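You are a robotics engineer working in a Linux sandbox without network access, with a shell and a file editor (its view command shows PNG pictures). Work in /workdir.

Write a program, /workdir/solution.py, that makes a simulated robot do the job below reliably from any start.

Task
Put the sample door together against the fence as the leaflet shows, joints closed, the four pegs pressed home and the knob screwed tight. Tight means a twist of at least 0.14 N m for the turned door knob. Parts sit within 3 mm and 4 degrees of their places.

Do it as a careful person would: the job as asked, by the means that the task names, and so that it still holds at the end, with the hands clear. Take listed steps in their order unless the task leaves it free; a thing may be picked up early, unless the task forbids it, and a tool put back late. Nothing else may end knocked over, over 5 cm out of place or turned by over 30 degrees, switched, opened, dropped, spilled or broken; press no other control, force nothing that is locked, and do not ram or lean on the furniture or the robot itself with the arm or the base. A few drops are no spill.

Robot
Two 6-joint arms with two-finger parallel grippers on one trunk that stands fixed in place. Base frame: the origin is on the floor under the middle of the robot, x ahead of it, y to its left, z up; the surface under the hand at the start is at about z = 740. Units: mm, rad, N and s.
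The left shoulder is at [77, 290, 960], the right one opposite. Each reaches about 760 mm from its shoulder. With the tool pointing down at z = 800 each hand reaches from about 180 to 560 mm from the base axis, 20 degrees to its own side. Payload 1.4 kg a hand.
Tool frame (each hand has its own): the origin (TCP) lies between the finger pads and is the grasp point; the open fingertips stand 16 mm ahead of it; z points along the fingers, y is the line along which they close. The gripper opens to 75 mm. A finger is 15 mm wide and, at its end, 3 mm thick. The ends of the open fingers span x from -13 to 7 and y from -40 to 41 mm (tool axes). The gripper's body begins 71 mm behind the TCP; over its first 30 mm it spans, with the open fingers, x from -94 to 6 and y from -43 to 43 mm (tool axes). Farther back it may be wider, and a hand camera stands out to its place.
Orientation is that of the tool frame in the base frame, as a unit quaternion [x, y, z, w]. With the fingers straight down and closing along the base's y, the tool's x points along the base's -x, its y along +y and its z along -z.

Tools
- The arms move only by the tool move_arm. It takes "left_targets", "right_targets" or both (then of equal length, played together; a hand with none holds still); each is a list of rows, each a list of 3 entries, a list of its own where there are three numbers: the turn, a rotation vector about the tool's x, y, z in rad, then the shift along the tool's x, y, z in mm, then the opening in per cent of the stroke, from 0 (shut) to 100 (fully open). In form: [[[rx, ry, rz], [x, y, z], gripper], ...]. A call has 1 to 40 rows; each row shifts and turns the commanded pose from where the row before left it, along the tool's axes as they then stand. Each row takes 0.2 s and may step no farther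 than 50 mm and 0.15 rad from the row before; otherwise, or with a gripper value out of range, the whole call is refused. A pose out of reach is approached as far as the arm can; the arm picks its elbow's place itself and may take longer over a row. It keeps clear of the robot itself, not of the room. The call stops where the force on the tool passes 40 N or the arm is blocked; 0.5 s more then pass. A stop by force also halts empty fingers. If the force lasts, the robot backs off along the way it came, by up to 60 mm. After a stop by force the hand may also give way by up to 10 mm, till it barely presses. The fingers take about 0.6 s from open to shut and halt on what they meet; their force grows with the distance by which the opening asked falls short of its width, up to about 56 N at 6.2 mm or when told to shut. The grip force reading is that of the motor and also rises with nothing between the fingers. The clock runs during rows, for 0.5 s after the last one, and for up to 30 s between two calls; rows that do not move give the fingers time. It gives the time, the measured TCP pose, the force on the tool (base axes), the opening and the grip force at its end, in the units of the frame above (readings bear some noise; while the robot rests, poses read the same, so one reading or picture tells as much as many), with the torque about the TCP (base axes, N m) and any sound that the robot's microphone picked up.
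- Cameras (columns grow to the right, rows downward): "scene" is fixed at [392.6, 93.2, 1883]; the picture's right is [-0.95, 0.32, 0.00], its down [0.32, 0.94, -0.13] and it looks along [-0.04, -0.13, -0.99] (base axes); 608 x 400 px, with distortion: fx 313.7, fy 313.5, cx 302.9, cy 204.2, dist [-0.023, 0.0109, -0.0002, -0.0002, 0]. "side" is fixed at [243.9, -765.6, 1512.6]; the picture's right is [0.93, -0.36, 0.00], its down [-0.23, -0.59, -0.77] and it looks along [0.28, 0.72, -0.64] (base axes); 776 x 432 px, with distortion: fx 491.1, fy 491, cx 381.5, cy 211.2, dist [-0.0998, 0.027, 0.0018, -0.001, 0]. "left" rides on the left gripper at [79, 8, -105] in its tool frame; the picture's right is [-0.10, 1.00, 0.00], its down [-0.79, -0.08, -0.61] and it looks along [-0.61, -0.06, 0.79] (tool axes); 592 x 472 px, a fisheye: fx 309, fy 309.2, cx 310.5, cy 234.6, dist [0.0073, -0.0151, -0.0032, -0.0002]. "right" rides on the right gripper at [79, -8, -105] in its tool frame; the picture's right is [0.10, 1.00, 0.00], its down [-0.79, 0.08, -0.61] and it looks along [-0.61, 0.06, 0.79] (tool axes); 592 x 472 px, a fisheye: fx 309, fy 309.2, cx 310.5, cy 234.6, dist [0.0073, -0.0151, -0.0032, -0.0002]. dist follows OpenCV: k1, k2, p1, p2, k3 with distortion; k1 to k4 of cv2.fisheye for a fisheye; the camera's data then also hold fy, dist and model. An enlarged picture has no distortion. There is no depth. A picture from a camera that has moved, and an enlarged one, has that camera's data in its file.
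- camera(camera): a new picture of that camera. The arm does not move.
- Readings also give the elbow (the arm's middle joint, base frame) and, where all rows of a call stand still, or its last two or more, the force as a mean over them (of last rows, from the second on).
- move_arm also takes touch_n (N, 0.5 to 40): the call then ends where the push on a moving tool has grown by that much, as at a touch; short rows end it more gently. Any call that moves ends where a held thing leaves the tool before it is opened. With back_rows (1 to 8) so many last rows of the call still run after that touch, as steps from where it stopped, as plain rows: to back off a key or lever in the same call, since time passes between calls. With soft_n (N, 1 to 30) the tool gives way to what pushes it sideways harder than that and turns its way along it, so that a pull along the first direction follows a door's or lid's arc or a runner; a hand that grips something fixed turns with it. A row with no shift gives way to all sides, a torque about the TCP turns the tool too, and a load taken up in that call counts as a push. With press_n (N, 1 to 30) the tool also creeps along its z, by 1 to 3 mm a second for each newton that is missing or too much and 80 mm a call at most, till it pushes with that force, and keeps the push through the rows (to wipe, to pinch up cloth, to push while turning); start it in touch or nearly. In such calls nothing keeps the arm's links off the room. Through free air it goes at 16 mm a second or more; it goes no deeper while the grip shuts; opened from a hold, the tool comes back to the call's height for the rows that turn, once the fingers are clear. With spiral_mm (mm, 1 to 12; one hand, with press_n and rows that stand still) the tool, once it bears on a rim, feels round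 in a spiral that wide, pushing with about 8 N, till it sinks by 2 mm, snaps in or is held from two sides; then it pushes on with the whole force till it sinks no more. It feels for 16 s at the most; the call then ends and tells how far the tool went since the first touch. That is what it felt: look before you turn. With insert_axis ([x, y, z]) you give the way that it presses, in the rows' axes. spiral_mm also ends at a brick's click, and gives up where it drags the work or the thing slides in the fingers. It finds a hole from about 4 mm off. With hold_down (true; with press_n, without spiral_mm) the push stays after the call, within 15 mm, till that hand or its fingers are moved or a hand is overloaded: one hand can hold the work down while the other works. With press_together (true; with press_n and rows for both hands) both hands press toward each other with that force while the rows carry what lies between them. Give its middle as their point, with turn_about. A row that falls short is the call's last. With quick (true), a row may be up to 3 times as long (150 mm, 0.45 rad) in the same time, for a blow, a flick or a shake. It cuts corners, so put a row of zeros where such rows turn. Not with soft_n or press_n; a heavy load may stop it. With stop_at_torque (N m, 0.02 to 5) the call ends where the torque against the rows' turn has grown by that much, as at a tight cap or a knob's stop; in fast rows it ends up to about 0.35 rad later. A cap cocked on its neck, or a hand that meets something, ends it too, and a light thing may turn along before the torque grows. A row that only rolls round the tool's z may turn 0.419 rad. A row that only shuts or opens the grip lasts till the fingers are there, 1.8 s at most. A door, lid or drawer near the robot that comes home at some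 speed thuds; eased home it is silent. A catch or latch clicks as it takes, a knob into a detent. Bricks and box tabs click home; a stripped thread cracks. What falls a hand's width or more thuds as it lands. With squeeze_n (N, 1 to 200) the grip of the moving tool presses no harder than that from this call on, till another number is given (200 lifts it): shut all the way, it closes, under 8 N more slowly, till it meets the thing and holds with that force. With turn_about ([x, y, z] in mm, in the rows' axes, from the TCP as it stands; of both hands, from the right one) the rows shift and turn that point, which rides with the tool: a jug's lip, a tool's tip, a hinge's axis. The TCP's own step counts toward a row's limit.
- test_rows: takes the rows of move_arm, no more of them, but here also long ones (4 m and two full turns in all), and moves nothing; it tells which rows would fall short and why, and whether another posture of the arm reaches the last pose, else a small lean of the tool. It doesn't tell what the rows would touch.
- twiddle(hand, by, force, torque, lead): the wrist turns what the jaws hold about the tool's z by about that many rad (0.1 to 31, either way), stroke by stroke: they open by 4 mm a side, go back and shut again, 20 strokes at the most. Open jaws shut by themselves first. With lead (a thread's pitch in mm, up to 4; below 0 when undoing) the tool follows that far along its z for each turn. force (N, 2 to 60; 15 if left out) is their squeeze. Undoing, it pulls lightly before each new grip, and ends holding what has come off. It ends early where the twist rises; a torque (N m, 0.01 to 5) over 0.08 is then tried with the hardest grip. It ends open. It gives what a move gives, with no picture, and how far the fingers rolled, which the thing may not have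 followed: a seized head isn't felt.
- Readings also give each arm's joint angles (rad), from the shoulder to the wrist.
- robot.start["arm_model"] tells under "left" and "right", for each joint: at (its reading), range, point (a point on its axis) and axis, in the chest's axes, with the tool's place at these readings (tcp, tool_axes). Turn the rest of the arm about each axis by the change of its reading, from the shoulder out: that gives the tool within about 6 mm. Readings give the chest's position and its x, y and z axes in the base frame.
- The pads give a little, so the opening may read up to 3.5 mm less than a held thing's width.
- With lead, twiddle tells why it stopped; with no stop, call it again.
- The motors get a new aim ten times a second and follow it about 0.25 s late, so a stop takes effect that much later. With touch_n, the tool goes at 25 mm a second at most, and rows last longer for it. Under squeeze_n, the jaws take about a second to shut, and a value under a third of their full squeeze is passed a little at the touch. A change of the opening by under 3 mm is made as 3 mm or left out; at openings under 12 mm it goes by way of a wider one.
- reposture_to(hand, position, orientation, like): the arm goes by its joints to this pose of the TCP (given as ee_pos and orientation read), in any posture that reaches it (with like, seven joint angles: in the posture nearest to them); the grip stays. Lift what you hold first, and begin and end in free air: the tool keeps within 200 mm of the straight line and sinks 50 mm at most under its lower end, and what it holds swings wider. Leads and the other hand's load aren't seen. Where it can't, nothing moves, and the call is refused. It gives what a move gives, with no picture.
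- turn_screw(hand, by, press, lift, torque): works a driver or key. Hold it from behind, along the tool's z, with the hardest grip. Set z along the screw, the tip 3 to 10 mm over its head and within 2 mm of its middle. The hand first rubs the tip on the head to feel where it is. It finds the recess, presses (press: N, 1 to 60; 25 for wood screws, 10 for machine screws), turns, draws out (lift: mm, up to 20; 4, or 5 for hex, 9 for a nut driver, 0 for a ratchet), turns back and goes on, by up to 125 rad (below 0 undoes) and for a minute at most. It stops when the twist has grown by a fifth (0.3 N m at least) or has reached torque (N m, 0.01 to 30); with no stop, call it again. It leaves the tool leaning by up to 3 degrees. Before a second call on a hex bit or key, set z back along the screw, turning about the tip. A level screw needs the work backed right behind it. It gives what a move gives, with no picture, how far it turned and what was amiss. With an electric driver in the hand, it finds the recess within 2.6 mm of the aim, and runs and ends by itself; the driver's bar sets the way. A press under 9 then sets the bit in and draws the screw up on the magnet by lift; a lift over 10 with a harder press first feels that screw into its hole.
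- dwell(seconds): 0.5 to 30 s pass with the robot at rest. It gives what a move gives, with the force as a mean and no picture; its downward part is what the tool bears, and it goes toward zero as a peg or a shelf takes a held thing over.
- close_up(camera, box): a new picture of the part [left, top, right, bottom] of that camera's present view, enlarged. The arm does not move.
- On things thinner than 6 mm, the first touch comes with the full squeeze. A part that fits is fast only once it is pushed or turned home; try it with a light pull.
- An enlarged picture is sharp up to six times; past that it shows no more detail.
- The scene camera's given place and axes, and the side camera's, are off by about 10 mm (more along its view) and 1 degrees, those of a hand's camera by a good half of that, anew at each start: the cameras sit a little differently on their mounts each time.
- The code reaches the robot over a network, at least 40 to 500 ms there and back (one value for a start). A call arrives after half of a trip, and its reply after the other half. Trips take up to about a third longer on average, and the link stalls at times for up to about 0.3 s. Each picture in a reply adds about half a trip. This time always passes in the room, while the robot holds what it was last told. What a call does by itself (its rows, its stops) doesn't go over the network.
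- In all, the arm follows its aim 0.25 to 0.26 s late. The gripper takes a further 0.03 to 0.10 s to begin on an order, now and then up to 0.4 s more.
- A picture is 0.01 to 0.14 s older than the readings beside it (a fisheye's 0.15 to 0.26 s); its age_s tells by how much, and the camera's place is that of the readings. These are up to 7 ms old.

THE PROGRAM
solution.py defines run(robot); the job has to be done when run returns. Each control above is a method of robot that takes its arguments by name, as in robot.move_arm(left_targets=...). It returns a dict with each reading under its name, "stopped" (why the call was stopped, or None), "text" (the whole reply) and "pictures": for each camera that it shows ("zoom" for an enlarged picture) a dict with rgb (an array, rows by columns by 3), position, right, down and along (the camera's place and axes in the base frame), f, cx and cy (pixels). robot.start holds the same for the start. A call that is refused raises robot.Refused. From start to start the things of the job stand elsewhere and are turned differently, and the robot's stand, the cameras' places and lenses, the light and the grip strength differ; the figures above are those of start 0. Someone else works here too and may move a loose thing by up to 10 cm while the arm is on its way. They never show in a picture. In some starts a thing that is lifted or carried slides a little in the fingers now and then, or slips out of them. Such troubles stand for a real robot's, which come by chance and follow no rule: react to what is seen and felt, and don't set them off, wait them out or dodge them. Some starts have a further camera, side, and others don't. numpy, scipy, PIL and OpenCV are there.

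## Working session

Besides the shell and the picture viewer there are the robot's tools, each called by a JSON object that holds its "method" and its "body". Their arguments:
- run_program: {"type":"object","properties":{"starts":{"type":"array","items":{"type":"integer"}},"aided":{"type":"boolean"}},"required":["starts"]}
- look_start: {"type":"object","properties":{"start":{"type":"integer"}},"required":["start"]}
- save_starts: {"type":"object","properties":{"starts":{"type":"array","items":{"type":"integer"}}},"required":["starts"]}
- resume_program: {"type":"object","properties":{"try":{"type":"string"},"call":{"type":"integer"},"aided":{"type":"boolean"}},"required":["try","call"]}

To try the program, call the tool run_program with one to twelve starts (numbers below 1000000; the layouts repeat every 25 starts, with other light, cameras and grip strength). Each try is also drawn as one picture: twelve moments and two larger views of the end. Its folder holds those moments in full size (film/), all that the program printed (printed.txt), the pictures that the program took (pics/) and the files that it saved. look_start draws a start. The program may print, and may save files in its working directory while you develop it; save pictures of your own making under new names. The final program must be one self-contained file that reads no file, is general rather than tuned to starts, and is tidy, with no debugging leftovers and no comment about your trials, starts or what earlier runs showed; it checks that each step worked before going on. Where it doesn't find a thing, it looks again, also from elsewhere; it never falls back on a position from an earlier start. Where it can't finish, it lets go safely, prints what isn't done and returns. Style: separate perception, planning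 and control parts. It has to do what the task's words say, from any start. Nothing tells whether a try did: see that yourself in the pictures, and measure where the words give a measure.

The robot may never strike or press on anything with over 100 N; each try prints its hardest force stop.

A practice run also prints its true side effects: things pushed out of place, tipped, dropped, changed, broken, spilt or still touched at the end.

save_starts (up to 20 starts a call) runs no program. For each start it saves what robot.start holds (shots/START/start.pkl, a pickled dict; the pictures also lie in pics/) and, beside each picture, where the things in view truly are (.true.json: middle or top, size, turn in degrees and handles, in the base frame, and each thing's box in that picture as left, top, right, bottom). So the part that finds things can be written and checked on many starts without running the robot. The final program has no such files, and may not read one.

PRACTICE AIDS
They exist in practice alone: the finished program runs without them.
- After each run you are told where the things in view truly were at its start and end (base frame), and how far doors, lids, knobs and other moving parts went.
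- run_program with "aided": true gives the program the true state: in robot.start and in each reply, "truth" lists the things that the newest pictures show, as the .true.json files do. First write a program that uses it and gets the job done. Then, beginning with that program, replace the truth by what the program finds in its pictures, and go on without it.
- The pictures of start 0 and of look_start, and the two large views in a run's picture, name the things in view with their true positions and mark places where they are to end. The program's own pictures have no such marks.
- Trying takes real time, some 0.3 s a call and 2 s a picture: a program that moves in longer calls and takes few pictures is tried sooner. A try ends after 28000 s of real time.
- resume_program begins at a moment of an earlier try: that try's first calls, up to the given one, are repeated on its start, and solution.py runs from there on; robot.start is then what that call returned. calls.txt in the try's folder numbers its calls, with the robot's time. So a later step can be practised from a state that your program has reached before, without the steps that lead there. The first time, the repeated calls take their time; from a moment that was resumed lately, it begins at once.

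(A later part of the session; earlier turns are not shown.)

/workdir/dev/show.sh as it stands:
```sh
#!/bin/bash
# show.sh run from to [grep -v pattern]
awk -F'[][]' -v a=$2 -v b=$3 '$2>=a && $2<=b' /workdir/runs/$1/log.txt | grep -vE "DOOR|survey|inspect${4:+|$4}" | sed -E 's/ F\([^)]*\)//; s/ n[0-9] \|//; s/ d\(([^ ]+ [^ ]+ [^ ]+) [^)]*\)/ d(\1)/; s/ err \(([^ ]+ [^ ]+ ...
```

```bash
cd /workdir; W=185 dev/show.sh 039_start217 378 432 "fetch|swing" | sed -E 's/tongued //; s/ sh 0\.[0-9]+\/[0-9]+//'
```

```text
[379] look #88 r (-111.7 4.2 70.4 90.5 0.9) d(-0.4 2 0.4) (-114.4 4.3 51.7 0.5 0.9) 0.60/177 T(0.8 0.9 -2.2 0 1)
[380] line (-109.4 2.2 42.7 90.1 0.5) e(2.4 -0.7 2.3) load (-114.6 2.9 21.8 0.1 0.8)
[381] line (-109.4 2.2 24.2 90.1 0.5) e(0.7 -0.3 1.1) load (-112.7 2.4 4.4 -0.1 0.2)
[382] look #89 r (-109.3 2.4 22.7 90 0.6) d(0.8 -0.2 -0.5) (-111.9 2.1 4 -0.1 0.1) 0.55/176 T(0.4 0.9 -1.5 0 0)
[383] settle 1x left (-0.9 -0.6 -0.4 -0.4 0.4 0.1)
[384] look #90 r (-107.5 3.7 22.1 90 0) d(-0.2 -0.2 -0.4) (-110 3.5 3.5 -0.1 0.5) 0.57/176 T(0.5 1.6 -2.1 0 1)
[385] dip 4.1 -> (-110.3 3 1.6 -0.1 0.3)
[386] dip 2.2 -> (-110.4 2.9 1.5 -0.1 0.3)
[388] line (-107.4 3.2 67 90 0.2) e(-0.2 0.1 -0.7)
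[389] look #91 r (-106.5 3.7 68.2 89.9 0.2) d(0.7 0.7 0.4) (-110.5 3.5 0 -0.1 0) 0.41/280 T(1 1.5 -0.5 0 0)
[389] ===== pushing the stile home t=704 real=910
[391] look #92 r (-150.6 0.2 67.1 -0.4 25) d(-0.7 0.9 -0.5) (-110.2 4.8 0 -0.3 0) 0.90/400 T(0.7 0.2 -0.5 0 0)
[393] line (-149.4 5 21.8 -0.3 25) e(-1.4 -0.3 -1.9)
[394] settle 1x left (-0.4 0.5 0.3 0.2 0.1 0.2)
[395] line (-139.4 1.7 21.7 0 25) e(-1.1 -4.8 -3.7) f(1 0 0)
[396] look #93 r (-139.1 5.8 24.2 0.3 25.6) d(-0.8 -0.7 -1.2) (-104.2 4.2 0 0 0) 0.94/334 T(0.7 -0.1 -0.5 0 0)
[397] line (-135.4 -0.7 21.7 0 25) e(-0.8 -2.2 -2.1) f(1 0 0)
[398] look #94 r (-134.3 2.1 23.9 0.5 25.6) d(0.4 0.5 0.1) (-99.3 4.2 0 0.3 0) 0.92/333 T(0.8 -0.2 -0.5 0 0)
[399] line (-131.4 -2.2 21.7 0 25) e(0.7 -4.8 -3.4) f(1 0 0)
[400] look #95 r (-132.6 2.4 24.9 0.6 25.3) d(-0.5 -0.2 -0.3) (-98.1 4.4 0 0.2 0) 0.92/336 T(0.6 -0.5 -0.5 0 0)
[401] line (-127.4 -2 21.7 0 25) e(4.7 -4 -4) f(1 0 0)
[402] look #96 r (-132.1 2.4 25.8 0.6 24.5) d(0 0.4 0) (-97.8 4.3 0 0.2 0) 0.93/335 T(1.3 -0.3 -0.5 0 0)
[403] line (-123.4 -2.2 21.7 0 25) e(7.8 -4.2 -4) f(1 0 0)
[404] look #97 r (-131.9 2.4 25.5 0.6 23.9) d(-0.6 0.4 -0.2) (-97.8 4.3 0 0.1 0) 0.92/335 T(1.3 -0.3 -0.5 0 0)
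[405] line (-123.1 -2.2 21.7 0 25) e(9.2 -4.4 -3.4) f(1 0 0)
[406] look #98 r (-131.9 2.5 25.5 0.6 24) d(0.3 0.3 0.4) (-97.9 4.3 0 0.1 0) 0.93/335 T(1.4 -0.3 -0.5 0 0)
[407] line (-121.2 -3.1 21.7 0 25) e(10.4 -5.6 -3.9)
[408] line (-130.9 -3.1 21.7 0 25) e(-0.5 -4.8 -4.8) f(8 0 0)
[409] line (-136.4 1.8 25.7 0.2 25) e(-2.6 2.4 0.3)
[410] line (-133.9 -0.6 68.2 -0.1 25.4) e(-1 -0.6 -1.1)
[411] look #99 r (-131.6 -0.8 69.4 -0.3 25.6) d(1.3 -0.9 0) (-96.5 3.7 0 0 0) 0.93/384 T(0 -0.7 -0.5 0 0)
[411] ===== pushing the stile home t=736 real=967
[413] look #100 r (-136.9 2.6 68.7 0.1 25.2) d(-1.1 -0.2 -0.1) (-97.3 3.8 0 0 0) 0.95/382 T(0.8 -0.8 -0.5 0 0)
[415] line (-136.6 3.8 21.8 0 25) e(0.2 0.3 -1.4)
[417] settle 2x left (0.5 0 -1 0.1 0 -0.1)
[418] line (-126.6 1.3 21.7 0 25) e(5.7 -6 -2.1) f(1 0 0)
[419] look #101 r (-133 7.9 23 0.6 24.4) d(-0.7 0.7 -0.8) (-97.6 3.5 0 0.1 0) 0.89/332 T(1.1 -0.5 -0.5 0 0)
[420] line (-122.9 -1.3 21.7 0 25) e(9.3 -8.4 -1.6) f(1 0 0)
[421] look #102 r (-132.8 7.8 23.2 0.7 23.9) d(-0.6 0.6 -0.2) (-97.6 3.3 0 0.1 0) 0.92/331 T(1.1 -0.3 -0.5 0 0)
[422] line (-122.9 -2.6 21.7 0 25) e(10.1 -10.1 -1.2) f(1 0 0)
[423] look #103 r (-132.8 7.7 23.1 0.8 23.9) d(0.2 0.2 0.2) (-97.6 3.3 0 0.2 0) 0.91/330 T(1.1 -0.3 -0.5 0 0)
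[424] line (-122.9 -2.7 21.7 0 25) e(10.2 -10 -1.3) f(1 0 0)
[425] look #104 r (-133.1 7.7 23.2 1 23.8) d(0 0.3 0.1) (-97.7 3.5 0 0.1 0) 0.90/331 T(1.2 -0.5 -0.5 0 0)
[426] line (-122.9 -2.5 21.7 0 25) e(10.1 -10.1 -1.4) f(1 0 0)
[427] look #105 r (-133.1 7.7 23.2 1 23.7) d(-0.1 0.1 0.1) (-97.7 3.6 0 0 0) 0.91/331 T(1.2 -0.6 -0.5 0 0)
[428] line (-121 -3.5 21.7 0 25) e(12.3 -11 -1.4)
[429] line (-132.7 -3.5 21.7 0 25) e(-1.7 -11.3 -3.6) f(8 0 0)
[430] line (-136.8 8.7 25.7 -0.3 25) e(-3.3 2.4 -1.8)
[431] line (-133.5 6.3 68.3 -0.6 25.2) e(0.2 0.1 -0.2)
[432] look #106 r (-133.9 5.9 68.7 -0.7 25.3) d(-0.2 -0.4 0.3) (-97.4 5.3 0 0 0) 0.88/385 T(0.9 -2.3 -0.5 0 0)
[432] ===== pushing the stile home t=764 real=1029
```

```bash
cd /workdir; wc -l src/*; ls dev runs | head -100
```

```text
    14 src/00_head.py
    84 src/10_geometry.py
   217 src/20_models.py
   435 src/30_vision.py
   222 src/35_search.py
   212 src/38_bench.py
   451 src/40_planning.py
   476 src/50_arm.py
   458 src/60_skills.py
   211 src/70_job.py
  2780 total
dev:
__pycache__
bundle.py
cases.py
core0.py
crop.py
devlog.py
ed.py
exp_press.py
explib.py
finger.py
finger2.py
harness.py
jumps.py
kin.py
lagdata.py
lagfit.py
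lib.py
mont.py
ortho.py
plan_test.py
plot.py
show.sh
sol_full.py
t1.py
t2.py
t3.py
t4.py
t5.py
t6.py
t7.py
t_fallen.py
t_hand.py
t_peg.py
t_rev.py
t_search.py

runs:
002_start1
004_start0
005_start11
006_start11
007_start11
007_start36
008_start11
009_start11
011_start12
012_start1
012_start13
012_start15
012_start5
012_start6
012_start8
013_start11
014_start11
015_start11
016_start11
017_start11
018_start11
019_start11
020_start9
021_start14
021_start3
021_start9
022_start14
022_start3
022_start9
023_start3
024_start14
025_start11
025_start3
025_start9
026_start11
027_start9
028_start9
029_start9
030_start9
031_start0
031_start11
031_start12
031_start15
031_start3
031_start8
032_start9
033_start11
034_start11
035_start11
036_start11
037_start101
037_start102
037_start103
037_start104
037_start105
037_start106
037_start108
037_start112
037_start113
037_start115
037_start119
037_start123
```

```bash
cd /workdir; cat src/00_head.py src/10_geometry.py src/20_models.py
```

```text
"""Puts the sample door together against the fence of its kit board."""
import collections
import contextlib
import functools
import itertools
import math

import cv2
import numpy as np
from scipy.linalg import block_diag
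from scipy.spatial import ConvexHull, cKDTree
from scipy.spatial.transform import Rotation
from scipy.special import ndtr

# ----------------------------------------------------------------------------
# Geometry (mm, rad; a pose is a 4 x 4 matrix)
# ----------------------------------------------------------------------------

def rotation(vector):
    return Rotation.from_rotvec(np.array(vector, float)).as_matrix()


def rotation_vector(matrix):
    return Rotation.from_matrix(matrix).as_rotvec()


def pose(place=(0, 0, 0), turn=None):
    out = np.eye(4)
    out[:3, 3] = place
    if turn is not None:
        out[:3, :3] = turn
    return out


def flat(x, y, yaw=0.0, z=0.0):
    """A level pose."""
    return pose((x, y, z), rotation((0, 0, yaw)))


def inverse(p):
    return pose(-p[:3, :3].T @ p[:3, 3], p[:3, :3].T)


def carry(p, points):
    return np.asarray(points, float) @ p[:3, :3].T + p[:3, 3]


def nudge(p, step):
    """Shift a pose and turn it about its own origin, both along the outer axes."""
    return pose(p[:3, 3] + step[:3], rotation(step[3:]) @ p[:3, :3])


def shifted(p, x=0.0, y=0.0, z=0.0):
    return pose(p[:3, 3] + (x, y, z), p[:3, :3])


def gap(a, b):
    """The step that nudges pose a to pose b."""
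    return np.r_[b[:3, 3] - a[:3, 3], rotation_vector(b[:3, :3] @ a[:3, :3].T)]


def blend(a, b, share):
    return nudge(a, share * gap(a, b))


def twice(turn):
    """Applies a turn to both halves of a step."""
    return np.kron(np.eye(2), turn)


def yaw_of(p):
    return math.atan2(p[1, 0] - p[0, 1], p[0, 0] + p[1, 1])


def heading(tool):
    """The yaw of a hand that points about down: 0 with the fingers closing along y."""
    return math.atan2(-tool[0, 1], tool[1, 1])


def lean_of(p):
    return math.acos(np.clip(p[2, 2], -1, 1))


def wrap(angle):
    return (angle + math.pi) % (2 * math.pi) - math.pi


def unit(v):
    v = np.asarray(v, float)
    return v / np.maximum(np.linalg.norm(v, axis=-1, keepdims=True), 1e-12)


def spread(shift, turn_deg, lift=None, lean_deg=None):
    """Standard deviations of a pose: sideways, upward, leaning and about the vertical."""
    lift = shift if lift is None else lift
    lean = math.radians(turn_deg if lean_deg is None else lean_deg)
    return np.array([shift, shift, lift, lean, lean, math.radians(turn_deg)])


# ----------------------------------------------------------------------------
# Perception: what the things look like
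#
# Places are given in the kit's frame: the origin lies in the middle of the kit
# board's top, x points at the fence, y to the left and z up.
# ----------------------------------------------------------------------------

PINE, CEDAR, WALNUT, FELT, BLACK, STEEL, UNKNOWN, TABLE, DESK_MAT = range(9)

KIT_HALF = np.array([147.5, 430.0])
KIT_HEIGHT = 17.0
TABLE_HEIGHT = 740.0
FENCE_X = 131.0
HOLDER_Y = -375.0
HOLDER_XS = (5.0, 43.0, 81.0, 119.0)
THICKNESS = 18.0
HOLE_INSET = 6.0
HOLE_Y = 110.0
PEG_LENGTH = 35.0
PEG_FOOT = 2.0
STUD_TOP = 29.0
KNOB_HEIGHT = 28.0
KNOB_HEAD = 20.5
FLAT_PARTS = ("grooved stile", "tongued stile", "rail", "board")
ROUND_PARTS = ("peg", "knob")


class Solid:
    """A convex piece of one material."""

    def __init__(self, corners, material):
        self.corners = np.array(corners, float)
        self.material = material
        hull = ConvexHull(self.corners)
        _, first, face = np.unique(hull.equations.round(4) + 0.0, axis=0,
                                   return_index=True, return_inverse=True)
        face = face.ravel()
        self.planes = hull.equations[first]
        self.edges = sorted({tuple(sorted(set(hull.simplices[a]) & set(hull.simplices[b])))
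                             for a, neighbours in enumerate(hull.neighbors)
                             for b in neighbours if face[a] != face[b]})


class Shape:
    """Convex pieces and round marks (x, y, z, radius), with points along all their edges."""

    def __init__(self, solids, marks=(), step=2.5):
        self.solids = solids
        points, tangents = [], []
        for solid in solids:
            for a, b in solid.edges:
                run = solid.corners[b] - solid.corners[a]
                length = np.linalg.norm(run)
                count = max(1, int(length / step)) if length > 1 else 0
                points += [solid.corners[a] + run * (k + 0.5) / count for k in range(count)]
                tangents += [run / length] * count
        plain = len(points)
        for x, y, z, radius in marks:
            for angle in np.arange(12) * math.pi / 6:
                points.append((x + radius * math.cos(angle), y + radius * math.sin(angle), z))
                tangents.append((-math.sin(angle), math.cos(angle), 0))
        self.points = np.array(points)
        self.tangents = np.array(tangents)
        self.marked = np.arange(len(points)) >= plain
        self.corners = np.vstack([solid.corners for solid in solids])
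        self.low = self.corners.min(axis=0)
        self.high = self.corners.max(axis=0)
        self.middle = (self.low + self.high) / 2


def box(xs, ys, zs):
    return list(itertools.product(xs, ys, zs))


def both(value):
    return (-value, value)


def mirrored(corners, x=1, y=1):
    return np.array(corners, float) * (x, y, 1)


def turned(profile, sides=20):
    """Corners of a round piece, from its (radius, height) profile."""
    angles = np.arange(sides) * 2 * math.pi / sides
    grow = 2 / (1 + math.cos(math.pi / sides))
    return [(grow * r * math.cos(a), grow * r * math.sin(a), z) for r, z in profile for a in angles]


def kit_shape():
    x, y = KIT_HALF
    solids = [Solid(box(both(x), both(y), (-16, -0.05)), PINE),
              Solid(box(both(x - 0.4), both(y - 0.4), (-1, 0)), FELT),
              Solid(box((FENCE_X, 145), both(146), (0, 14)), PINE),
              Solid(box((-10, 134), (HOLDER_Y - 15, HOLDER_Y + 15), (0, 14)), PINE)]
    solids += [Solid(box((102, FENCE_X), (131 * side, 146 * side), (0, 14)), PINE) for side in both(1)]
    screws = [(a, b * side, 14, 3) for side in both(1) for a, b in ((138.5, 90), (108, 138.5), (126, 138.5))]
    return Shape(solids, screws, step=4)


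def stile_shape(tongued):
    """Long along y. The mortises open toward +x in the tongued stile, toward -x in the grooved one."""
    slot = (5.4, 12.6)
    pieces = [box(both(19), both(130), (0, slot[0])), box(both(19), both(130), (slot[1], THICKNESS)),
              box(both(19), (122.4, 130), slot), box(both(19), (-130, -122.4), slot),
              box((-19, -9), both(122.4), slot), box((-9, 19 if tongued else 12), both(97.6), slot)]
    facing = 1 if tongued else -1
    solids = [Solid(mirrored(piece, x=facing), PINE) for piece in pieces]
    if tongued:
        solids.append(Solid(box((19, 22.5), both(91), (6, 12)) + box((24,), both(91), (7.5, 10.5)), PINE))
        solids.append(Solid(turned([(2, THICKNESS), (2, STUD_TOP - 0.6), (1.4, STUD_TOP)], 12), STEEL))
    return Shape(solids, [(facing * HOLE_INSET, y, THICKNESS, 4.25) for y in both(HOLE_Y)])


def rail_shape():
    """Long along x, with the groove toward +y."""
    tenon = box((72, 96), (-11, 13), (6, 12)) + box((99,), (-9, 11), (7.5, 10.5))
    pieces = [box(both(72), both(19), (0, 5.2)), box(both(72), both(19), (12.8, THICKNESS)),
              box(both(72), (-19, 13), (5.2, 12.8)), tenon, mirrored(tenon, x=-1)]
    return Shape([Solid(piece, PINE) for piece in pieces], [(x, 1, 12, 4.7) for x in both(85)])


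def board_shape():
    """Long along y, with the tongue toward +x."""
    def face(inner, shoulder, outer):
        return (box(both(18), both(90.5), (inner, shoulder)) + box(both(16.8), both(91.7), (inner, shoulder))
                + box(both(16.5), both(91.7), (outer,)))
    tongue = box((-12, 21.5), both(96.6), (6, 12)) + box((23,), both(95.1), (7.5, 10.5))
    return Shape([Solid(piece, CEDAR) for piece in (face(12.6, 16.5, THICKNESS), face(5.4, 1.5, 0), tongue)])


@functools.lru_cache(maxsize=None)
def finger_shape(opening):
    """Both fingers, in the tool's frame."""
    tip = box((-6.1, 6.5), (-0.6, 1.9), (16,))
    kink = box((-29.5, 7.1), (0.2, 6.3), (-11.4,))
    root = box((-67.5, 7.2), (3.2, 23), (-52,))
    return Shape([Solid(mirrored(np.add(piece, (0, opening / 2, 0)), y=side), BLACK)
                  for piece in (tip + kink, kink + root) for side in both(1)], step=1.5)


SHAPES = {
    "kit": kit_shape(),
    "grooved stile": stile_shape(False),
    "tongued stile": stile_shape(True),
    "rail": rail_shape(),
    "board": board_shape(),
    "peg": Shape([Solid(turned([(2.8, 0), (4, 4), (4, PEG_LENGTH)], 16), WALNUT)], step=1.2),
    "knob": Shape([Solid(turned([(11, 0), (11, 12.5)]), WALNUT),
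                   Solid(turned([(11, 12.5), (15.5, 16), (15.5, 25), (12, KNOB_HEIGHT)]), WALNUT)]),
    "palm": Shape([Solid(box((-110, 14), both(70), (-110, -54)), BLACK)], step=500),
}


class Body:
    """A shape at a pose, and how far that pose may be off."""

    def __init__(self, kind, place, doubt=None, shape=None):
        self.kind = kind
        self.shape = shape or SHAPES[kind]
        self.pose = place
        self.doubt = doubt

    @property
    def middle(self):
        return carry(self.pose, self.shape.middle)

    @property
    def bottom(self):
        return carry(self.pose, self.shape.corners)[:, 2].min()

    @property
    def axes(self):
        """The axes of the doubt: its own, but the kit's for a round part."""
        return twice(np.eye(3) if self.kind in ROUND_PARTS else self.pose[:3, :3])

    @property
    def covariance(self):
        return self.axes * self.doubt ** 2 @ self.axes.T

    @property
    def has_fallen(self):
        return self.kind in ROUND_PARTS and lean_of(self.pose) > 0.6


def cast(bodies, origin, directions):
    """What rays meet first: distance, index of the body, material and the surface's normal."""
    count = len(directions)
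    reach = np.full(count, 1e5)
    owner = np.full(count, -1)
    material = np.full(count, UNKNOWN)
    normal = np.tile((0.0, 0.0, 1.0), (count, 1))
    for index, body in enumerate(bodies):
        start = carry(inverse(body.pose), origin)
        local = directions @ body.pose[:3, :3]
        local[local == 0] = 1e-9
        low, high = (body.shape.low - start) / local, (body.shape.high - start) / local
        near = np.flatnonzero(np.minimum(low, high).max(axis=1) < np.maximum(low, high).min(axis=1))
        for solid in body.shape.solids if len(near) else ():
            slope = local[near] @ solid.planes[:, :3].T
            slope[slope == 0] = 1e-9
            distance = -(solid.planes[:, :3] @ start + solid.planes[:, 3]) / slope
            entries = np.where(slope < 0, distance, -np.inf)
            entry = entries.max(axis=1)
            hit = (entry > 0) & (entry < np.where(slope > 0, distance, np.inf).min(axis=1)) & (entry < reach[near])
            rays = near[hit]
            reach[rays], owner[rays], material[rays] = entry[hit], index, solid.material
            normal[rays] = solid.planes[entries[hit].argmax(axis=1), :3] @ body.pose[:3, :3].T
    return reach, owner, material, normal


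def depth_in(body, points):
    """How deep points lie in a body; below 0, at least how far outside."""
    local = carry(inverse(body.pose), points)
    return np.max([-(local @ solid.planes[:, :3].T + solid.planes[:, 3]).max(axis=-1)
                   for solid in body.shape.solids], axis=0)
```

```bash
cd /workdir; cat src/30_vision.py
```

```text
# ----------------------------------------------------------------------------
# Perception: fitting the shapes to a picture
# ----------------------------------------------------------------------------

# Brightness, red over blue and red over green (logarithms, against the felt),
# each with its spread, for lit and for shaded faces.
TONES = {
    PINE: (((0.55, 0.3, 0.16), (0.22, 0.06, 0.03)), ((-0.1, 0.42, 0.2), (0.35, 0.1, 0.05))),
    CEDAR: (((0.1, 0.75, 0.47), (0.25, 0.13, 0.08)), ((-0.6, 0.8, 0.5), (0.35, 0.16, 0.09))),
    WALNUT: (((-0.15, 0.4, 0.3), (0.2, 0.09, 0.045)), ((-0.85, 0.53, 0.34), (0.35, 0.13, 0.07))),
    FELT: (((0, 0, 0), (0.25, 0.06, 0.04)), ((-0.4, 0.04, 0.02), (0.3, 0.08, 0.045))),
    BLACK: (((-0.65, 0.11, 0.11), (0.25, 0.08, 0.05)), ((-1.1, 0.2, 0.16), (0.3, 0.16, 0.09))),
    STEEL: (((0.2, 0.05, 0.08), (1.0, 1.0, 1.0)),),
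    UNKNOWN: (((0.2, 0.2, 0.15), (0.7, 0.3, 0.18)),),
    TABLE: (((0.45, 0.44, 0.245), (0.25, 0.07, 0.035)),),
    DESK_MAT: (((-0.25, 0.0, -0.12), (0.25, 0.07, 0.045)),),
}
LIT_TONES = np.array([TONES[material][0][0] for material in sorted(TONES)])
TO_TONE = np.array([[1 / 3, 1 / 3, 1 / 3], [1, 0, -1], [1, -1, 0]], np.float32)
WHITE = math.log(255 + 6)
FISHEYE_RADIUS = 312
EDGE_NOISE = 1.5
WELL_MET = 0.75
FIXED_CAMERA = np.diag(spread(0.01, 0.001) ** 2)


def sample(image, pixels):
    """Interpolated values of an image at an array of (column, row) places."""
    places = pixels.reshape(-1, 2).astype(np.float32)
    padded = np.vstack([places, np.zeros((-len(places) % 1024 + 1024, 2), np.float32)]).reshape(-1, 1024, 2)
    values = cv2.remap(image, padded, None, cv2.INTER_LINEAR, borderMode=cv2.BORDER_REPLICATE)
    return values.reshape(-1, *image.shape[2:])[:len(places)].reshape(*pixels.shape[:-1], *image.shape[2:])


def stated_pose(picture):
    axes = np.stack([picture["right"], picture["down"], picture["along"]], axis=1)
    return pose(picture["position"], Rotation.from_matrix(axes).as_matrix())


class View:
    """A picture with its lens, the camera's pose and that pose's covariance.

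    Riders are bodies that move with the camera, such as the fingers and what they hold.
    """

    def __init__(self, picture, place, covariance, riders=()):
        self.rgb = np.asarray(picture["rgb"])[..., :3].astype(np.float32)
        self.size = np.array(self.rgb.shape[1::-1])
        self.focus = np.array([picture["f"], picture.get("fy", picture["f"])])
        self.centre = np.array([picture["cx"], picture["cy"]])
        self.distortion = picture.get("dist")
        self.fisheye = picture.get("model") == "fisheye"
        self.pose = place
        self.covariance = covariance
        self.riders = list(riders)
        self.smooth = cv2.GaussianBlur(self.rgb, (0, 0), 0.6)
        self.tone = np.log(self.smooth + 6) @ TO_TONE.T
        self.felt = None
        self.belief = {}

    def move(self, place):
        change = place @ inverse(self.pose)
        for rider in self.riders:
            rider.pose = change @ rider.pose
        self.pose = place
        return change

    def pixels(self, points):
        local = carry(inverse(self.pose), points)
        across, ahead, k = local[..., :2], local[..., 2:], self.distortion
        if self.fisheye:
            radius = np.maximum(np.linalg.norm(across, axis=-1, keepdims=True), 1e-9)
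            angle = np.arctan2(radius, ahead)
            bent = angle * np.polyval([*k[::-1], 1], np.minimum(angle, 1.3) ** 2)
            return across * bent / radius * self.focus + self.centre
        plane = np.clip(across / np.maximum(ahead, 1e-3), -1.5, 1.5)
        if k is not None:
            x, y = plane[..., 0], plane[..., 1]
            square = x * x + y * y
            scale = 1 + square * (k[0] + square * (k[1] + square * k[4]))
            plane = np.stack([x * scale + 2 * k[2] * x * y + k[3] * (square + 2 * x * x),
                              y * scale + k[2] * (square + 2 * y * y) + 2 * k[3] * x * y], axis=-1)
        return plane * self.focus + self.centre

    def shows(self, pixels, margin=4):
        inside = np.all((pixels > margin) & (pixels < self.size - 1 - margin), axis=-1)
        if self.fisheye:
            inside &= np.linalg.norm(pixels - self.centre, axis=-1) < FISHEYE_RADIUS - margin
        return inside

    def rays(self, pixels):
        """Directions through about these pixels."""
        plane = (pixels - self.centre) / self.focus
        radius = np.linalg.norm(plane, axis=-1, keepdims=True)
        ahead = radius / np.tan(np.maximum(radius, 1e-6)) if self.fisheye else np.ones_like(radius)
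        return unit(np.concatenate([plane, ahead], axis=-1)) @ self.pose[:3, :3].T

    def slopes(self, points):
        """How the pixels of points change as these move along x, y and z."""
        here = self.pixels(points)
        return np.stack([(self.pixels(points + 0.01 * axis) - here) / 0.01 for axis in np.eye(3)], axis=-1)

    def grid(self, bodies, low, high, count):
        """What a grid of rays in a box of pixels meets: points, index of the body, material."""
        low, high = np.maximum(low, 0), np.minimum(high, self.size)
        stride = max(1.0, math.sqrt(np.prod(np.maximum(high - low, 1)) / count))
        columns, rows = np.meshgrid(np.arange(low[0], high[0], stride), np.arange(low[1], high[1], stride))
        pixels = np.stack([columns.ravel(), rows.ravel()], axis=-1)
        rays = self.rays(pixels[self.shows(pixels)])
        reach, owner, material, _ = cast(bodies, self.pose[:3, 3], rays)
        return self.pose[:3, 3] + rays * reach[:, None], owner, material

    def exposed(self, kinds):
        """A material's tones, and what becomes of the lit one where the picture is too bright for it."""
        mean, width = np.array(kinds[0])
        bright = np.linalg.solve(TO_TONE, self.felt + mean + (0.12, 0, 0))
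        if bright.max() <= WHITE:
            return kinds
        glaring = TO_TONE @ np.minimum(bright, WHITE) - self.felt
        return (*kinds, (glaring, width + 0.25 * np.abs(glaring - mean)))

    def balance(self, bodies, fallback=None):
        """Take the felt's colour from where it should show, and judge each pixel's material by it."""
        points, _, material = self.grid(bodies, np.zeros(2), self.size, 3000)
        self.felt = fallback
        if (material == FELT).sum() > 150 or (fallback is None and (material == FELT).any()):
            tones = sample(self.tone, self.pixels(points[material == FELT]))
            cool = tones[tones[:, 2] <= np.median(tones[:, 2]) + 0.04]
            self.felt = np.median(cool, axis=0)
        if self.felt is None:
            self.felt = np.median(self.tone.reshape(-1, 3), axis=0)
        tone = cv2.GaussianBlur(self.tone, (0, 0), 0.8) - np.float32(self.felt)
        likelihood = dict.fromkeys(TONES, 0)
        for material, kinds in TONES.items():
            for mean, width in self.exposed(kinds):
                misfit = np.square((tone - np.float32(mean)) / np.float32(width)) @ np.full(3, -0.5, np.float32)
                likelihood[material] += np.exp(misfit) / np.float32(np.prod(width))
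        total = sum(likelihood.values()) + 1e-6
        self.belief = {material: value / total for material, value in likelihood.items()}


def motion(points, pivot):
    """How points move as a pose about the pivot is nudged: one 3 x 6 matrix each."""
    turning = np.stack([np.cross(axis, points - pivot) for axis in np.eye(3)], axis=-1)
    return np.concatenate([np.broadcast_to(np.eye(3), turning.shape), turning], axis=-1)


def best_step(view, points, maps, layer, pivot, covariance, sign):
    """The likeliest nudge that lays points on high values of their maps (cross-entropy search)."""
    random = np.random.default_rng(0)
    prior = np.linalg.inv(covariance)
    step, cloud = np.zeros(6), covariance
    for size in (900, 400, 300, 200, 200, 150, 150):
        change = nudge(pose(pivot), step) @ pose(-pivot)
        moved = carry(change if sign > 0 else inverse(change), points)
        slopes = sign * view.slopes(moved) @ motion(moved, pivot + step[:3])
        trials = random.multivariate_normal(np.zeros(6), cloud, size)
        offsets = (trials @ slopes.reshape(-1, 6).T).reshape(size, -1, 2)
        blur = float(np.clip(0.25 * offsets.std(axis=0).mean(), 0.6, 8))
        pixels = view.pixels(moved) + offsets
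        score = np.zeros(size)
        for index in np.unique(layer):
            chosen = pixels[:, layer == index]
            values = sample(cv2.GaussianBlur(maps[index], (0, 0), blur), chosen)
            score += np.where(view.shows(chosen, 0), values, 0.5).sum(axis=1)
        steps = step + trials
        score = score / len(points) - 0.002 * np.einsum("ni,ij,nj->n", steps, prior, steps)
        elite = steps[np.argsort(-score)[:max(15, size // 20)]]
        step, cloud = elite.mean(axis=0), 1.3 * np.cov(elite.T) + 0.1 * cloud
    return step


def thinned(groups, count):
    """Indices of about count points from each of several boolean selections."""
    random = np.random.default_rng(0)
    return np.concatenate([random.permutation(np.flatnonzero(group))[:count] for group in groups])


def place_camera(view, bodies):
    """Move the camera roughly to where the colours of the picture match the bodies."""
    points, owner, material = view.grid(bodies, np.zeros(2), view.size, 9000)
    fixed = np.isin(owner, [index for index, body in enumerate(bodies) if body not in view.riders])
    wood = fixed & (material < FELT)
    chosen = thinned([wood, fixed & (material == FELT)], 600)
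    if wood.sum() > 20:
        hidden = view.belief[BLACK] * 0.5
        maps = {kind: view.belief[kind] + hidden for kind in range(BLACK)}
        step = best_step(view, points[chosen], maps, material[chosen], view.pose[:3, 3], view.covariance, -1)
        view.move(nudge(view.pose, step))


def surroundings(view, bodies, body, border, count=2500):
    """Points on a body and round its outline as the view has them, and which are which."""
    outline = view.pixels(carry(body.pose, body.shape.points))
    points, owner, material = view.grid(bodies, outline.min(axis=0) - border, outline.max(axis=0) + border, count)
    own = body.shape.solids[0].material
    index = bodies.index(body)
    if not len(points):
        return points, np.zeros(0, bool), np.zeros(0, bool)
    rim, nearest = cKDTree(outline).query(view.pixels(points))
    hiding = [i for i, other in enumerate(bodies) if other.kind in ("fingers", "palm")]
    around = (owner != index) & (material != own) & (rim < border) & ~np.isin(owner, hiding)
    eye = view.pose[:3, 3]
    depth = np.linalg.norm(carry(body.pose, body.shape.points[nearest]) - eye, axis=1)
    points = np.where(around[:, None], eye + unit(points - eye) * depth[:, None], points)
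    return points, (owner == index) & (material == own), around


def pixel_doubt(view, points, pivot, covariance):
    slopes = view.slopes(points) @ motion(points, pivot)
    return float(np.sqrt(np.median(np.einsum("nik,kl,nil->n", slopes, covariance, slopes))))


def place_body(view, bodies, body):
    """Roughly the pose in which the picture shows a doubtful body's colour."""
    covariance = body.covariance
    corners = carry(body.pose, body.shape.points)
    corners = corners[view.shows(view.pixels(corners))]
    doubt = pixel_doubt(view, corners, body.pose[:3, 3], covariance) if len(corners) > 10 else 0
    if doubt < 2:
        return body.pose
    points, inside, around = surroundings(view, bodies, body, float(np.clip(1.5 * doubt, 6, 25)))
    if inside.sum() <= 20:
        return body.pose
    chosen = thinned([inside, around], 350)
    belief = view.belief[body.shape.solids[0].material]
    return nudge(body.pose, best_step(view, points[chosen], [1 - belief, belief], inside[chosen].astype(int),
                                      body.pose[:3, 3], covariance, 1))


def standing_out(view, bodies, body):
    """By how much more a body's colour shows on it than round it, from 0 to 1; None if it is out of sight."""
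    points, inside, around = surroundings(view, bodies, body, 7, 1500)
    if inside.sum() < 12:
        return None
    belief = sample(view.belief[body.shape.solids[0].material], view.pixels(points))
    return float(max(0.0, belief[inside].mean() - belief[around].sum() / max(around.sum(), 1)))


def expected_tone(bodies, eye, rays):
    """The tone, distance and material that rays should meet."""
    reach, owner, material, normal = cast(bodies, eye, rays)
    light = 0.5 + 0.5 * np.clip(normal[:, 2], 0, 1)
    for index in np.unique(owner[material <= CEDAR]):
        chosen = np.flatnonzero(owner == index)
        spots = eye + rays[chosen] * reach[chosen, None] + 0.4 * normal[chosen]
        covered = depth_in(bodies[index], spots[None] + np.array([[[0, 0, 4]], [[0, 0, 8.5]]])).max(axis=0) > 0
        light[chosen[covered]] = 0.25
    tone = LIT_TONES[material]
    tone[:, 0] += np.log(light)
    return tone, reach, material


def in_the_dark(view, bodies, peg):
    """The points of a peg that can't be made out: before a hole, or in the shade of the fingers that hold it."""
    rims = np.vstack([carry(body.pose, body.shape.points[body.shape.marked]) for body in bodies])
    apart = cKDTree(view.pixels(rims)).query(view.pixels(carry(peg.pose, peg.shape.points)))[0]
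    return (apart < 8) | ((peg.shape.points[:, 2] > 20) & (peg in view.riders))


class Edges:
    """The points of the bodies' edges that a view should show, with the step in tone across each."""

    def __init__(self, view, bodies, wanted):
        eye = view.pose[:3, 3]
        found = []
        for index, body in enumerate(bodies):
            if body in wanted:
                points = carry(body.pose, body.shape.points)
                ahead = (points - eye) @ view.pose[:3, 2] > 20
                plain = ~in_the_dark(view, bodies, body) if body.kind == "peg" else True
                chosen = np.flatnonzero(view.shows(view.pixels(points), 6) & ahead & plain)
                found.append((np.full(len(chosen), index), body.shape.points[chosen], points[chosen],
                              body.shape.tangents[chosen] @ body.pose[:3, :3].T, body.shape.marked[chosen]))
        owner, local, points, tangents, marked = (np.concatenate(column) for column in zip(*found))
        sight = points - eye
        distance = np.linalg.norm(sight, axis=1)
        across = np.cross(unit(sight), tangents)
        near = cast(bodies, eye, unit(sight))[0] > distance - 1.5
        keep = near & (np.linalg.norm(across, axis=1) > 0.25)
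        owner, local, sight, across, distance, marked = (
            column[keep] for column in (owner, local, sight, unit(across), distance, marked))
        (tone_a, reach_a, kind_a), (tone_b, reach_b, kind_b) = (
            expected_tone(bodies, eye, unit(sight + side * across)) for side in (0.25, -0.25))
        self.contrast = tone_a - tone_b
        strength = np.linalg.norm(self.contrast, axis=1)
        self.unsigned = marked | ((np.maximum(kind_a, kind_b) >= STEEL) & (kind_a != BLACK) & (kind_b != BLACK))
        self.strength = np.where(self.unsigned, 0.4, strength)
        slack = np.array([4.0 if body.kind in ROUND_PARTS else 1.5 for body in bodies])[owner]
        keep = (np.abs(np.minimum(reach_a, reach_b) - distance) < slack) & (marked | (strength > 0.12))
        keep &= (kind_a != BLACK) | (kind_b != BLACK)
        self.owner, self.local, self.across = owner[keep], local[keep], across[keep]
        self.contrast, self.unsigned, self.strength = self.contrast[keep], self.unsigned[keep], self.strength[keep]
        self.marked = marked[keep]

    def points(self, bodies):
        points = np.empty_like(self.local)
        for index in np.unique(self.owner):
            points[self.owner == index] = carry(bodies[index].pose, self.local[self.owner == index])
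        return points

    def agreement(self, view, points):
        """How well the picture's tone steps as the edges should, if they lie at these points: from 0 to 1 each."""
        pixels = view.pixels(points)
        normal = 1.2 * unit(view.pixels(points + 0.1 * self.across) - pixels)
        step = sample(view.tone, pixels + normal) - sample(view.tone, pixels - normal)
        fitting = np.where(self.unsigned, np.linalg.norm(step, axis=-1), (step * unit(self.contrast)).sum(axis=-1))
        return np.clip(fitting / (0.5 * self.strength), 0, 1) * view.shows(pixels)

    def match(self, view, points, radius):
        """For each point: pixels per mm across its edge, how far off the picture's edge lies, and if one is there."""
        slopes = view.slopes(points)
        sight = points - view.pose[:3, 3]
        along = unit(np.einsum("nij,nj->ni", slopes, np.cross(self.across, sight)))
        normal = along[:, ::-1] * (-1, 1)
        normal *= np.sign(np.einsum("ni,nij,nj->n", normal, slopes, self.across))[:, None]
        steps = np.arange(-radius - 1, radius + 1.01, 0.5)
        lines = view.pixels(points)[:, None] + steps[:, None] * normal[:, None]
        tone, colour = (np.gradient(sum(sample(image, lines + side * along[:, None]) for side in (-1, 0, 1)), axis=1)
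                        * 2 / 3 for image in (view.tone, view.smooth))
        steep = np.linalg.norm(colour, axis=2)
        fitting = np.where(self.unsigned[:, None], 0.7 * np.linalg.norm(tone, axis=2),
                           np.einsum("nki,ni->nk", tone, unit(self.contrast)))
        peak = (steep[:, 1:-1] >= steep[:, :-2]) & (steep[:, 1:-1] > steep[:, 2:])
        merit = np.minimum(fitting[:, 1:-1], 0.25 * self.strength[:, None]) * np.exp(-(steps[1:-1] / radius) ** 2)
        best = np.where(peak, merit, 0).argmax(axis=1) + 1
        rows = np.arange(len(best))
        before, top, after = steep[rows, best - 1], steep[rows, best], steep[rows, best + 1]
        offset = steps[best] + 0.25 * (before - after) / np.minimum(before - 2 * top + after, -1e-6)
        there = peak[rows, best - 1] & (fitting[rows, best] > 0.015 + 0.04 * self.strength)
        return np.einsum("ni,nij->nj", normal, slopes), np.clip(offset, -radius - 1, radius + 1), there


def slide(view, bodies, body):
    """By how much to shift a body along its length so that the edges across it are met better."""
    size = body.shape.high - body.shape.low
    axis = body.pose[:3, size.argmax()]
    if axis @ body.covariance[:3, :3] @ axis < 0.25:
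        return np.zeros(3)
    edges = Edges(view, bodies, [body])
    crossing = np.abs(edges.across @ axis) > 0.2
    shifts = np.linspace(-1, 1, 161) * (6 + 0.1 * size.max())
    scores = edges.agreement(view, edges.points(bodies) + shifts[:, None, None] * axis)[:, crossing].sum(axis=1)
    return shifts[scores.argmax()] * axis * (scores.max() > 1.15 * scores[np.abs(shifts) < 1].max() + 1)


class Fit:
    """Moves the camera and the doubtful bodies till their edges lie on the picture's.

    Afterwards it holds the camera's covariance, each moved body's doubt, and for each body how
    many edge points it has in view, the share that was met and the evidence that they add up to.
    """

    def __init__(self, view, bodies, wanted, priors, radii=(7, 4, 2.5, 2)):
        free = [body for body in wanted if body.doubt is not None]
        self.priors = priors = dict(priors)
        information = block_diag(*(np.linalg.inv(item.covariance) for item in [view] + free))
        for turn, radius in enumerate(radii):
            if turn % 2 == 0:
                edges = Edges(view, bodies, wanted)
            points = edges.points(bodies)
            gain, offset, there = edges.match(view, points, radius)
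            rows = np.zeros((len(points), len(information)))
            fixed = np.isin(edges.owner, [i for i, body in enumerate(bodies) if body not in view.riders])
            rows[fixed, :6] = -np.einsum("ni,nij->nj", gain[fixed], motion(points[fixed], view.pose[:3, 3]))
            for slot, body in enumerate(free, 1):
                own = edges.owner == bodies.index(body)
                rows[own, 6 * slot:6 * slot + 6] = np.einsum("ni,nij->nj", gain[own], motion(points[own], body.pose[:3, 3]))
            drift = np.concatenate([gap(priors.get(item, item.pose), item.pose) for item in [view] + free])
            step = np.zeros(len(information))
            for width in np.geomspace(radius / 2, radius / 4, 6):
                weight = there * np.minimum(edges.strength / 0.6, 1) / (1 + ((offset - rows @ step) / width) ** 2) ** 2
                normal = rows.T @ (rows * weight[:, None]) / EDGE_NOISE ** 2 + information
                step = np.linalg.solve(normal, rows.T @ (weight * offset) / EDGE_NOISE ** 2 - information @ drift)
            for slot, item in enumerate([view] + free):
                priors.setdefault(item, item.pose)
                if slot:
                    item.pose = nudge(item.pose, step[6 * slot:6 * slot + 6])
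            change = view.move(nudge(view.pose, step[:6]))
            priors.update({rider: change @ priors[rider] for rider in view.riders if rider in priors})
        covariance = np.linalg.inv(normal)
        met = there & (np.abs(offset - rows @ step) < 0.8)
        self.covariance = covariance[:6, :6]
        axes = block_diag(np.eye(6), *(body.axes for body in free))
        self.doubts = dict(zip(free, np.sqrt(np.diag(axes.T @ covariance @ axes)).reshape(-1, 6)[1:]))
        self.counts = {body: int((edges.owner == bodies.index(body)).sum()) for body in wanted}
        self.shares = {body: met[edges.owner == bodies.index(body)].sum() / max(self.counts[body], 1) for body in wanted}
        votes = np.where(met, 1, -0.5) * np.where(edges.marked, 3, 1)
        self.evidence = {body: votes[edges.owner == bodies.index(body)].sum() for body in wanted}
        self.count = int(fixed.sum())
        self.share = met[fixed].sum() / max(self.count, 1)
        self.poses = {body: body.pose for body in wanted}

    def beats(self, other, body):
        return self.evidence[body] > other.evidence[body] + 3 + 0.02 * other.counts[body]


def fit_alone(view, bodies, body, prior):
    """Fit one body to a view whose camera is known: from where it is, from where its colour shows and from farther
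    along its length. A later fit is kept if it is clearly the better one."""
    def attempt(start, centre, rival=None):
        body.pose = start
        fit = Fit(view, bodies, [body], {body: centre}, (4, 3, 2.5, 2))
        kept = fit if rival is None or fit.beats(rival, body) else rival
        body.pose = kept.poses[body]
        return kept

    covariance, view.covariance = view.covariance, FIXED_CAMERA
    best = attempt(body.pose, prior)
    if best.shares[body] < WELL_MET:
        body.pose = prior
        best = attempt(place_body(view, bodies, body), prior, best)
    shift = slide(view, bodies, body)
    if shift.any():
        best = attempt(shifted(body.pose, *shift), shifted(prior, *shift), best)
    view.covariance = covariance
    return best


def hand_bodies(tool, opening):
    return [Body("fingers", tool, shape=finger_shape(round(opening * 4) / 4)), Body("palm", tool)]


def fit_mount(picture, mount, covariance, opening, felt):
    """Where a hand's camera truly sits in the tool's frame, judged by the outline of the fingers."""
    view = View(picture, mount, covariance)
    bodies = hand_bodies(np.eye(4), opening)
    view.balance([], felt)
    points, inside, around = surroundings(view, bodies, bodies[0], 22, 9000)
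    chosen = thinned([inside, around], 600)
    maps = [1 - view.belief[BLACK], view.belief[BLACK]]
    view.move(nudge(mount, best_step(view, points[chosen], maps, inside[chosen].astype(int),
                                     mount[:3, 3], covariance, -1)))
    return view, Fit(view, bodies, bodies[:1], {view: mount})
```

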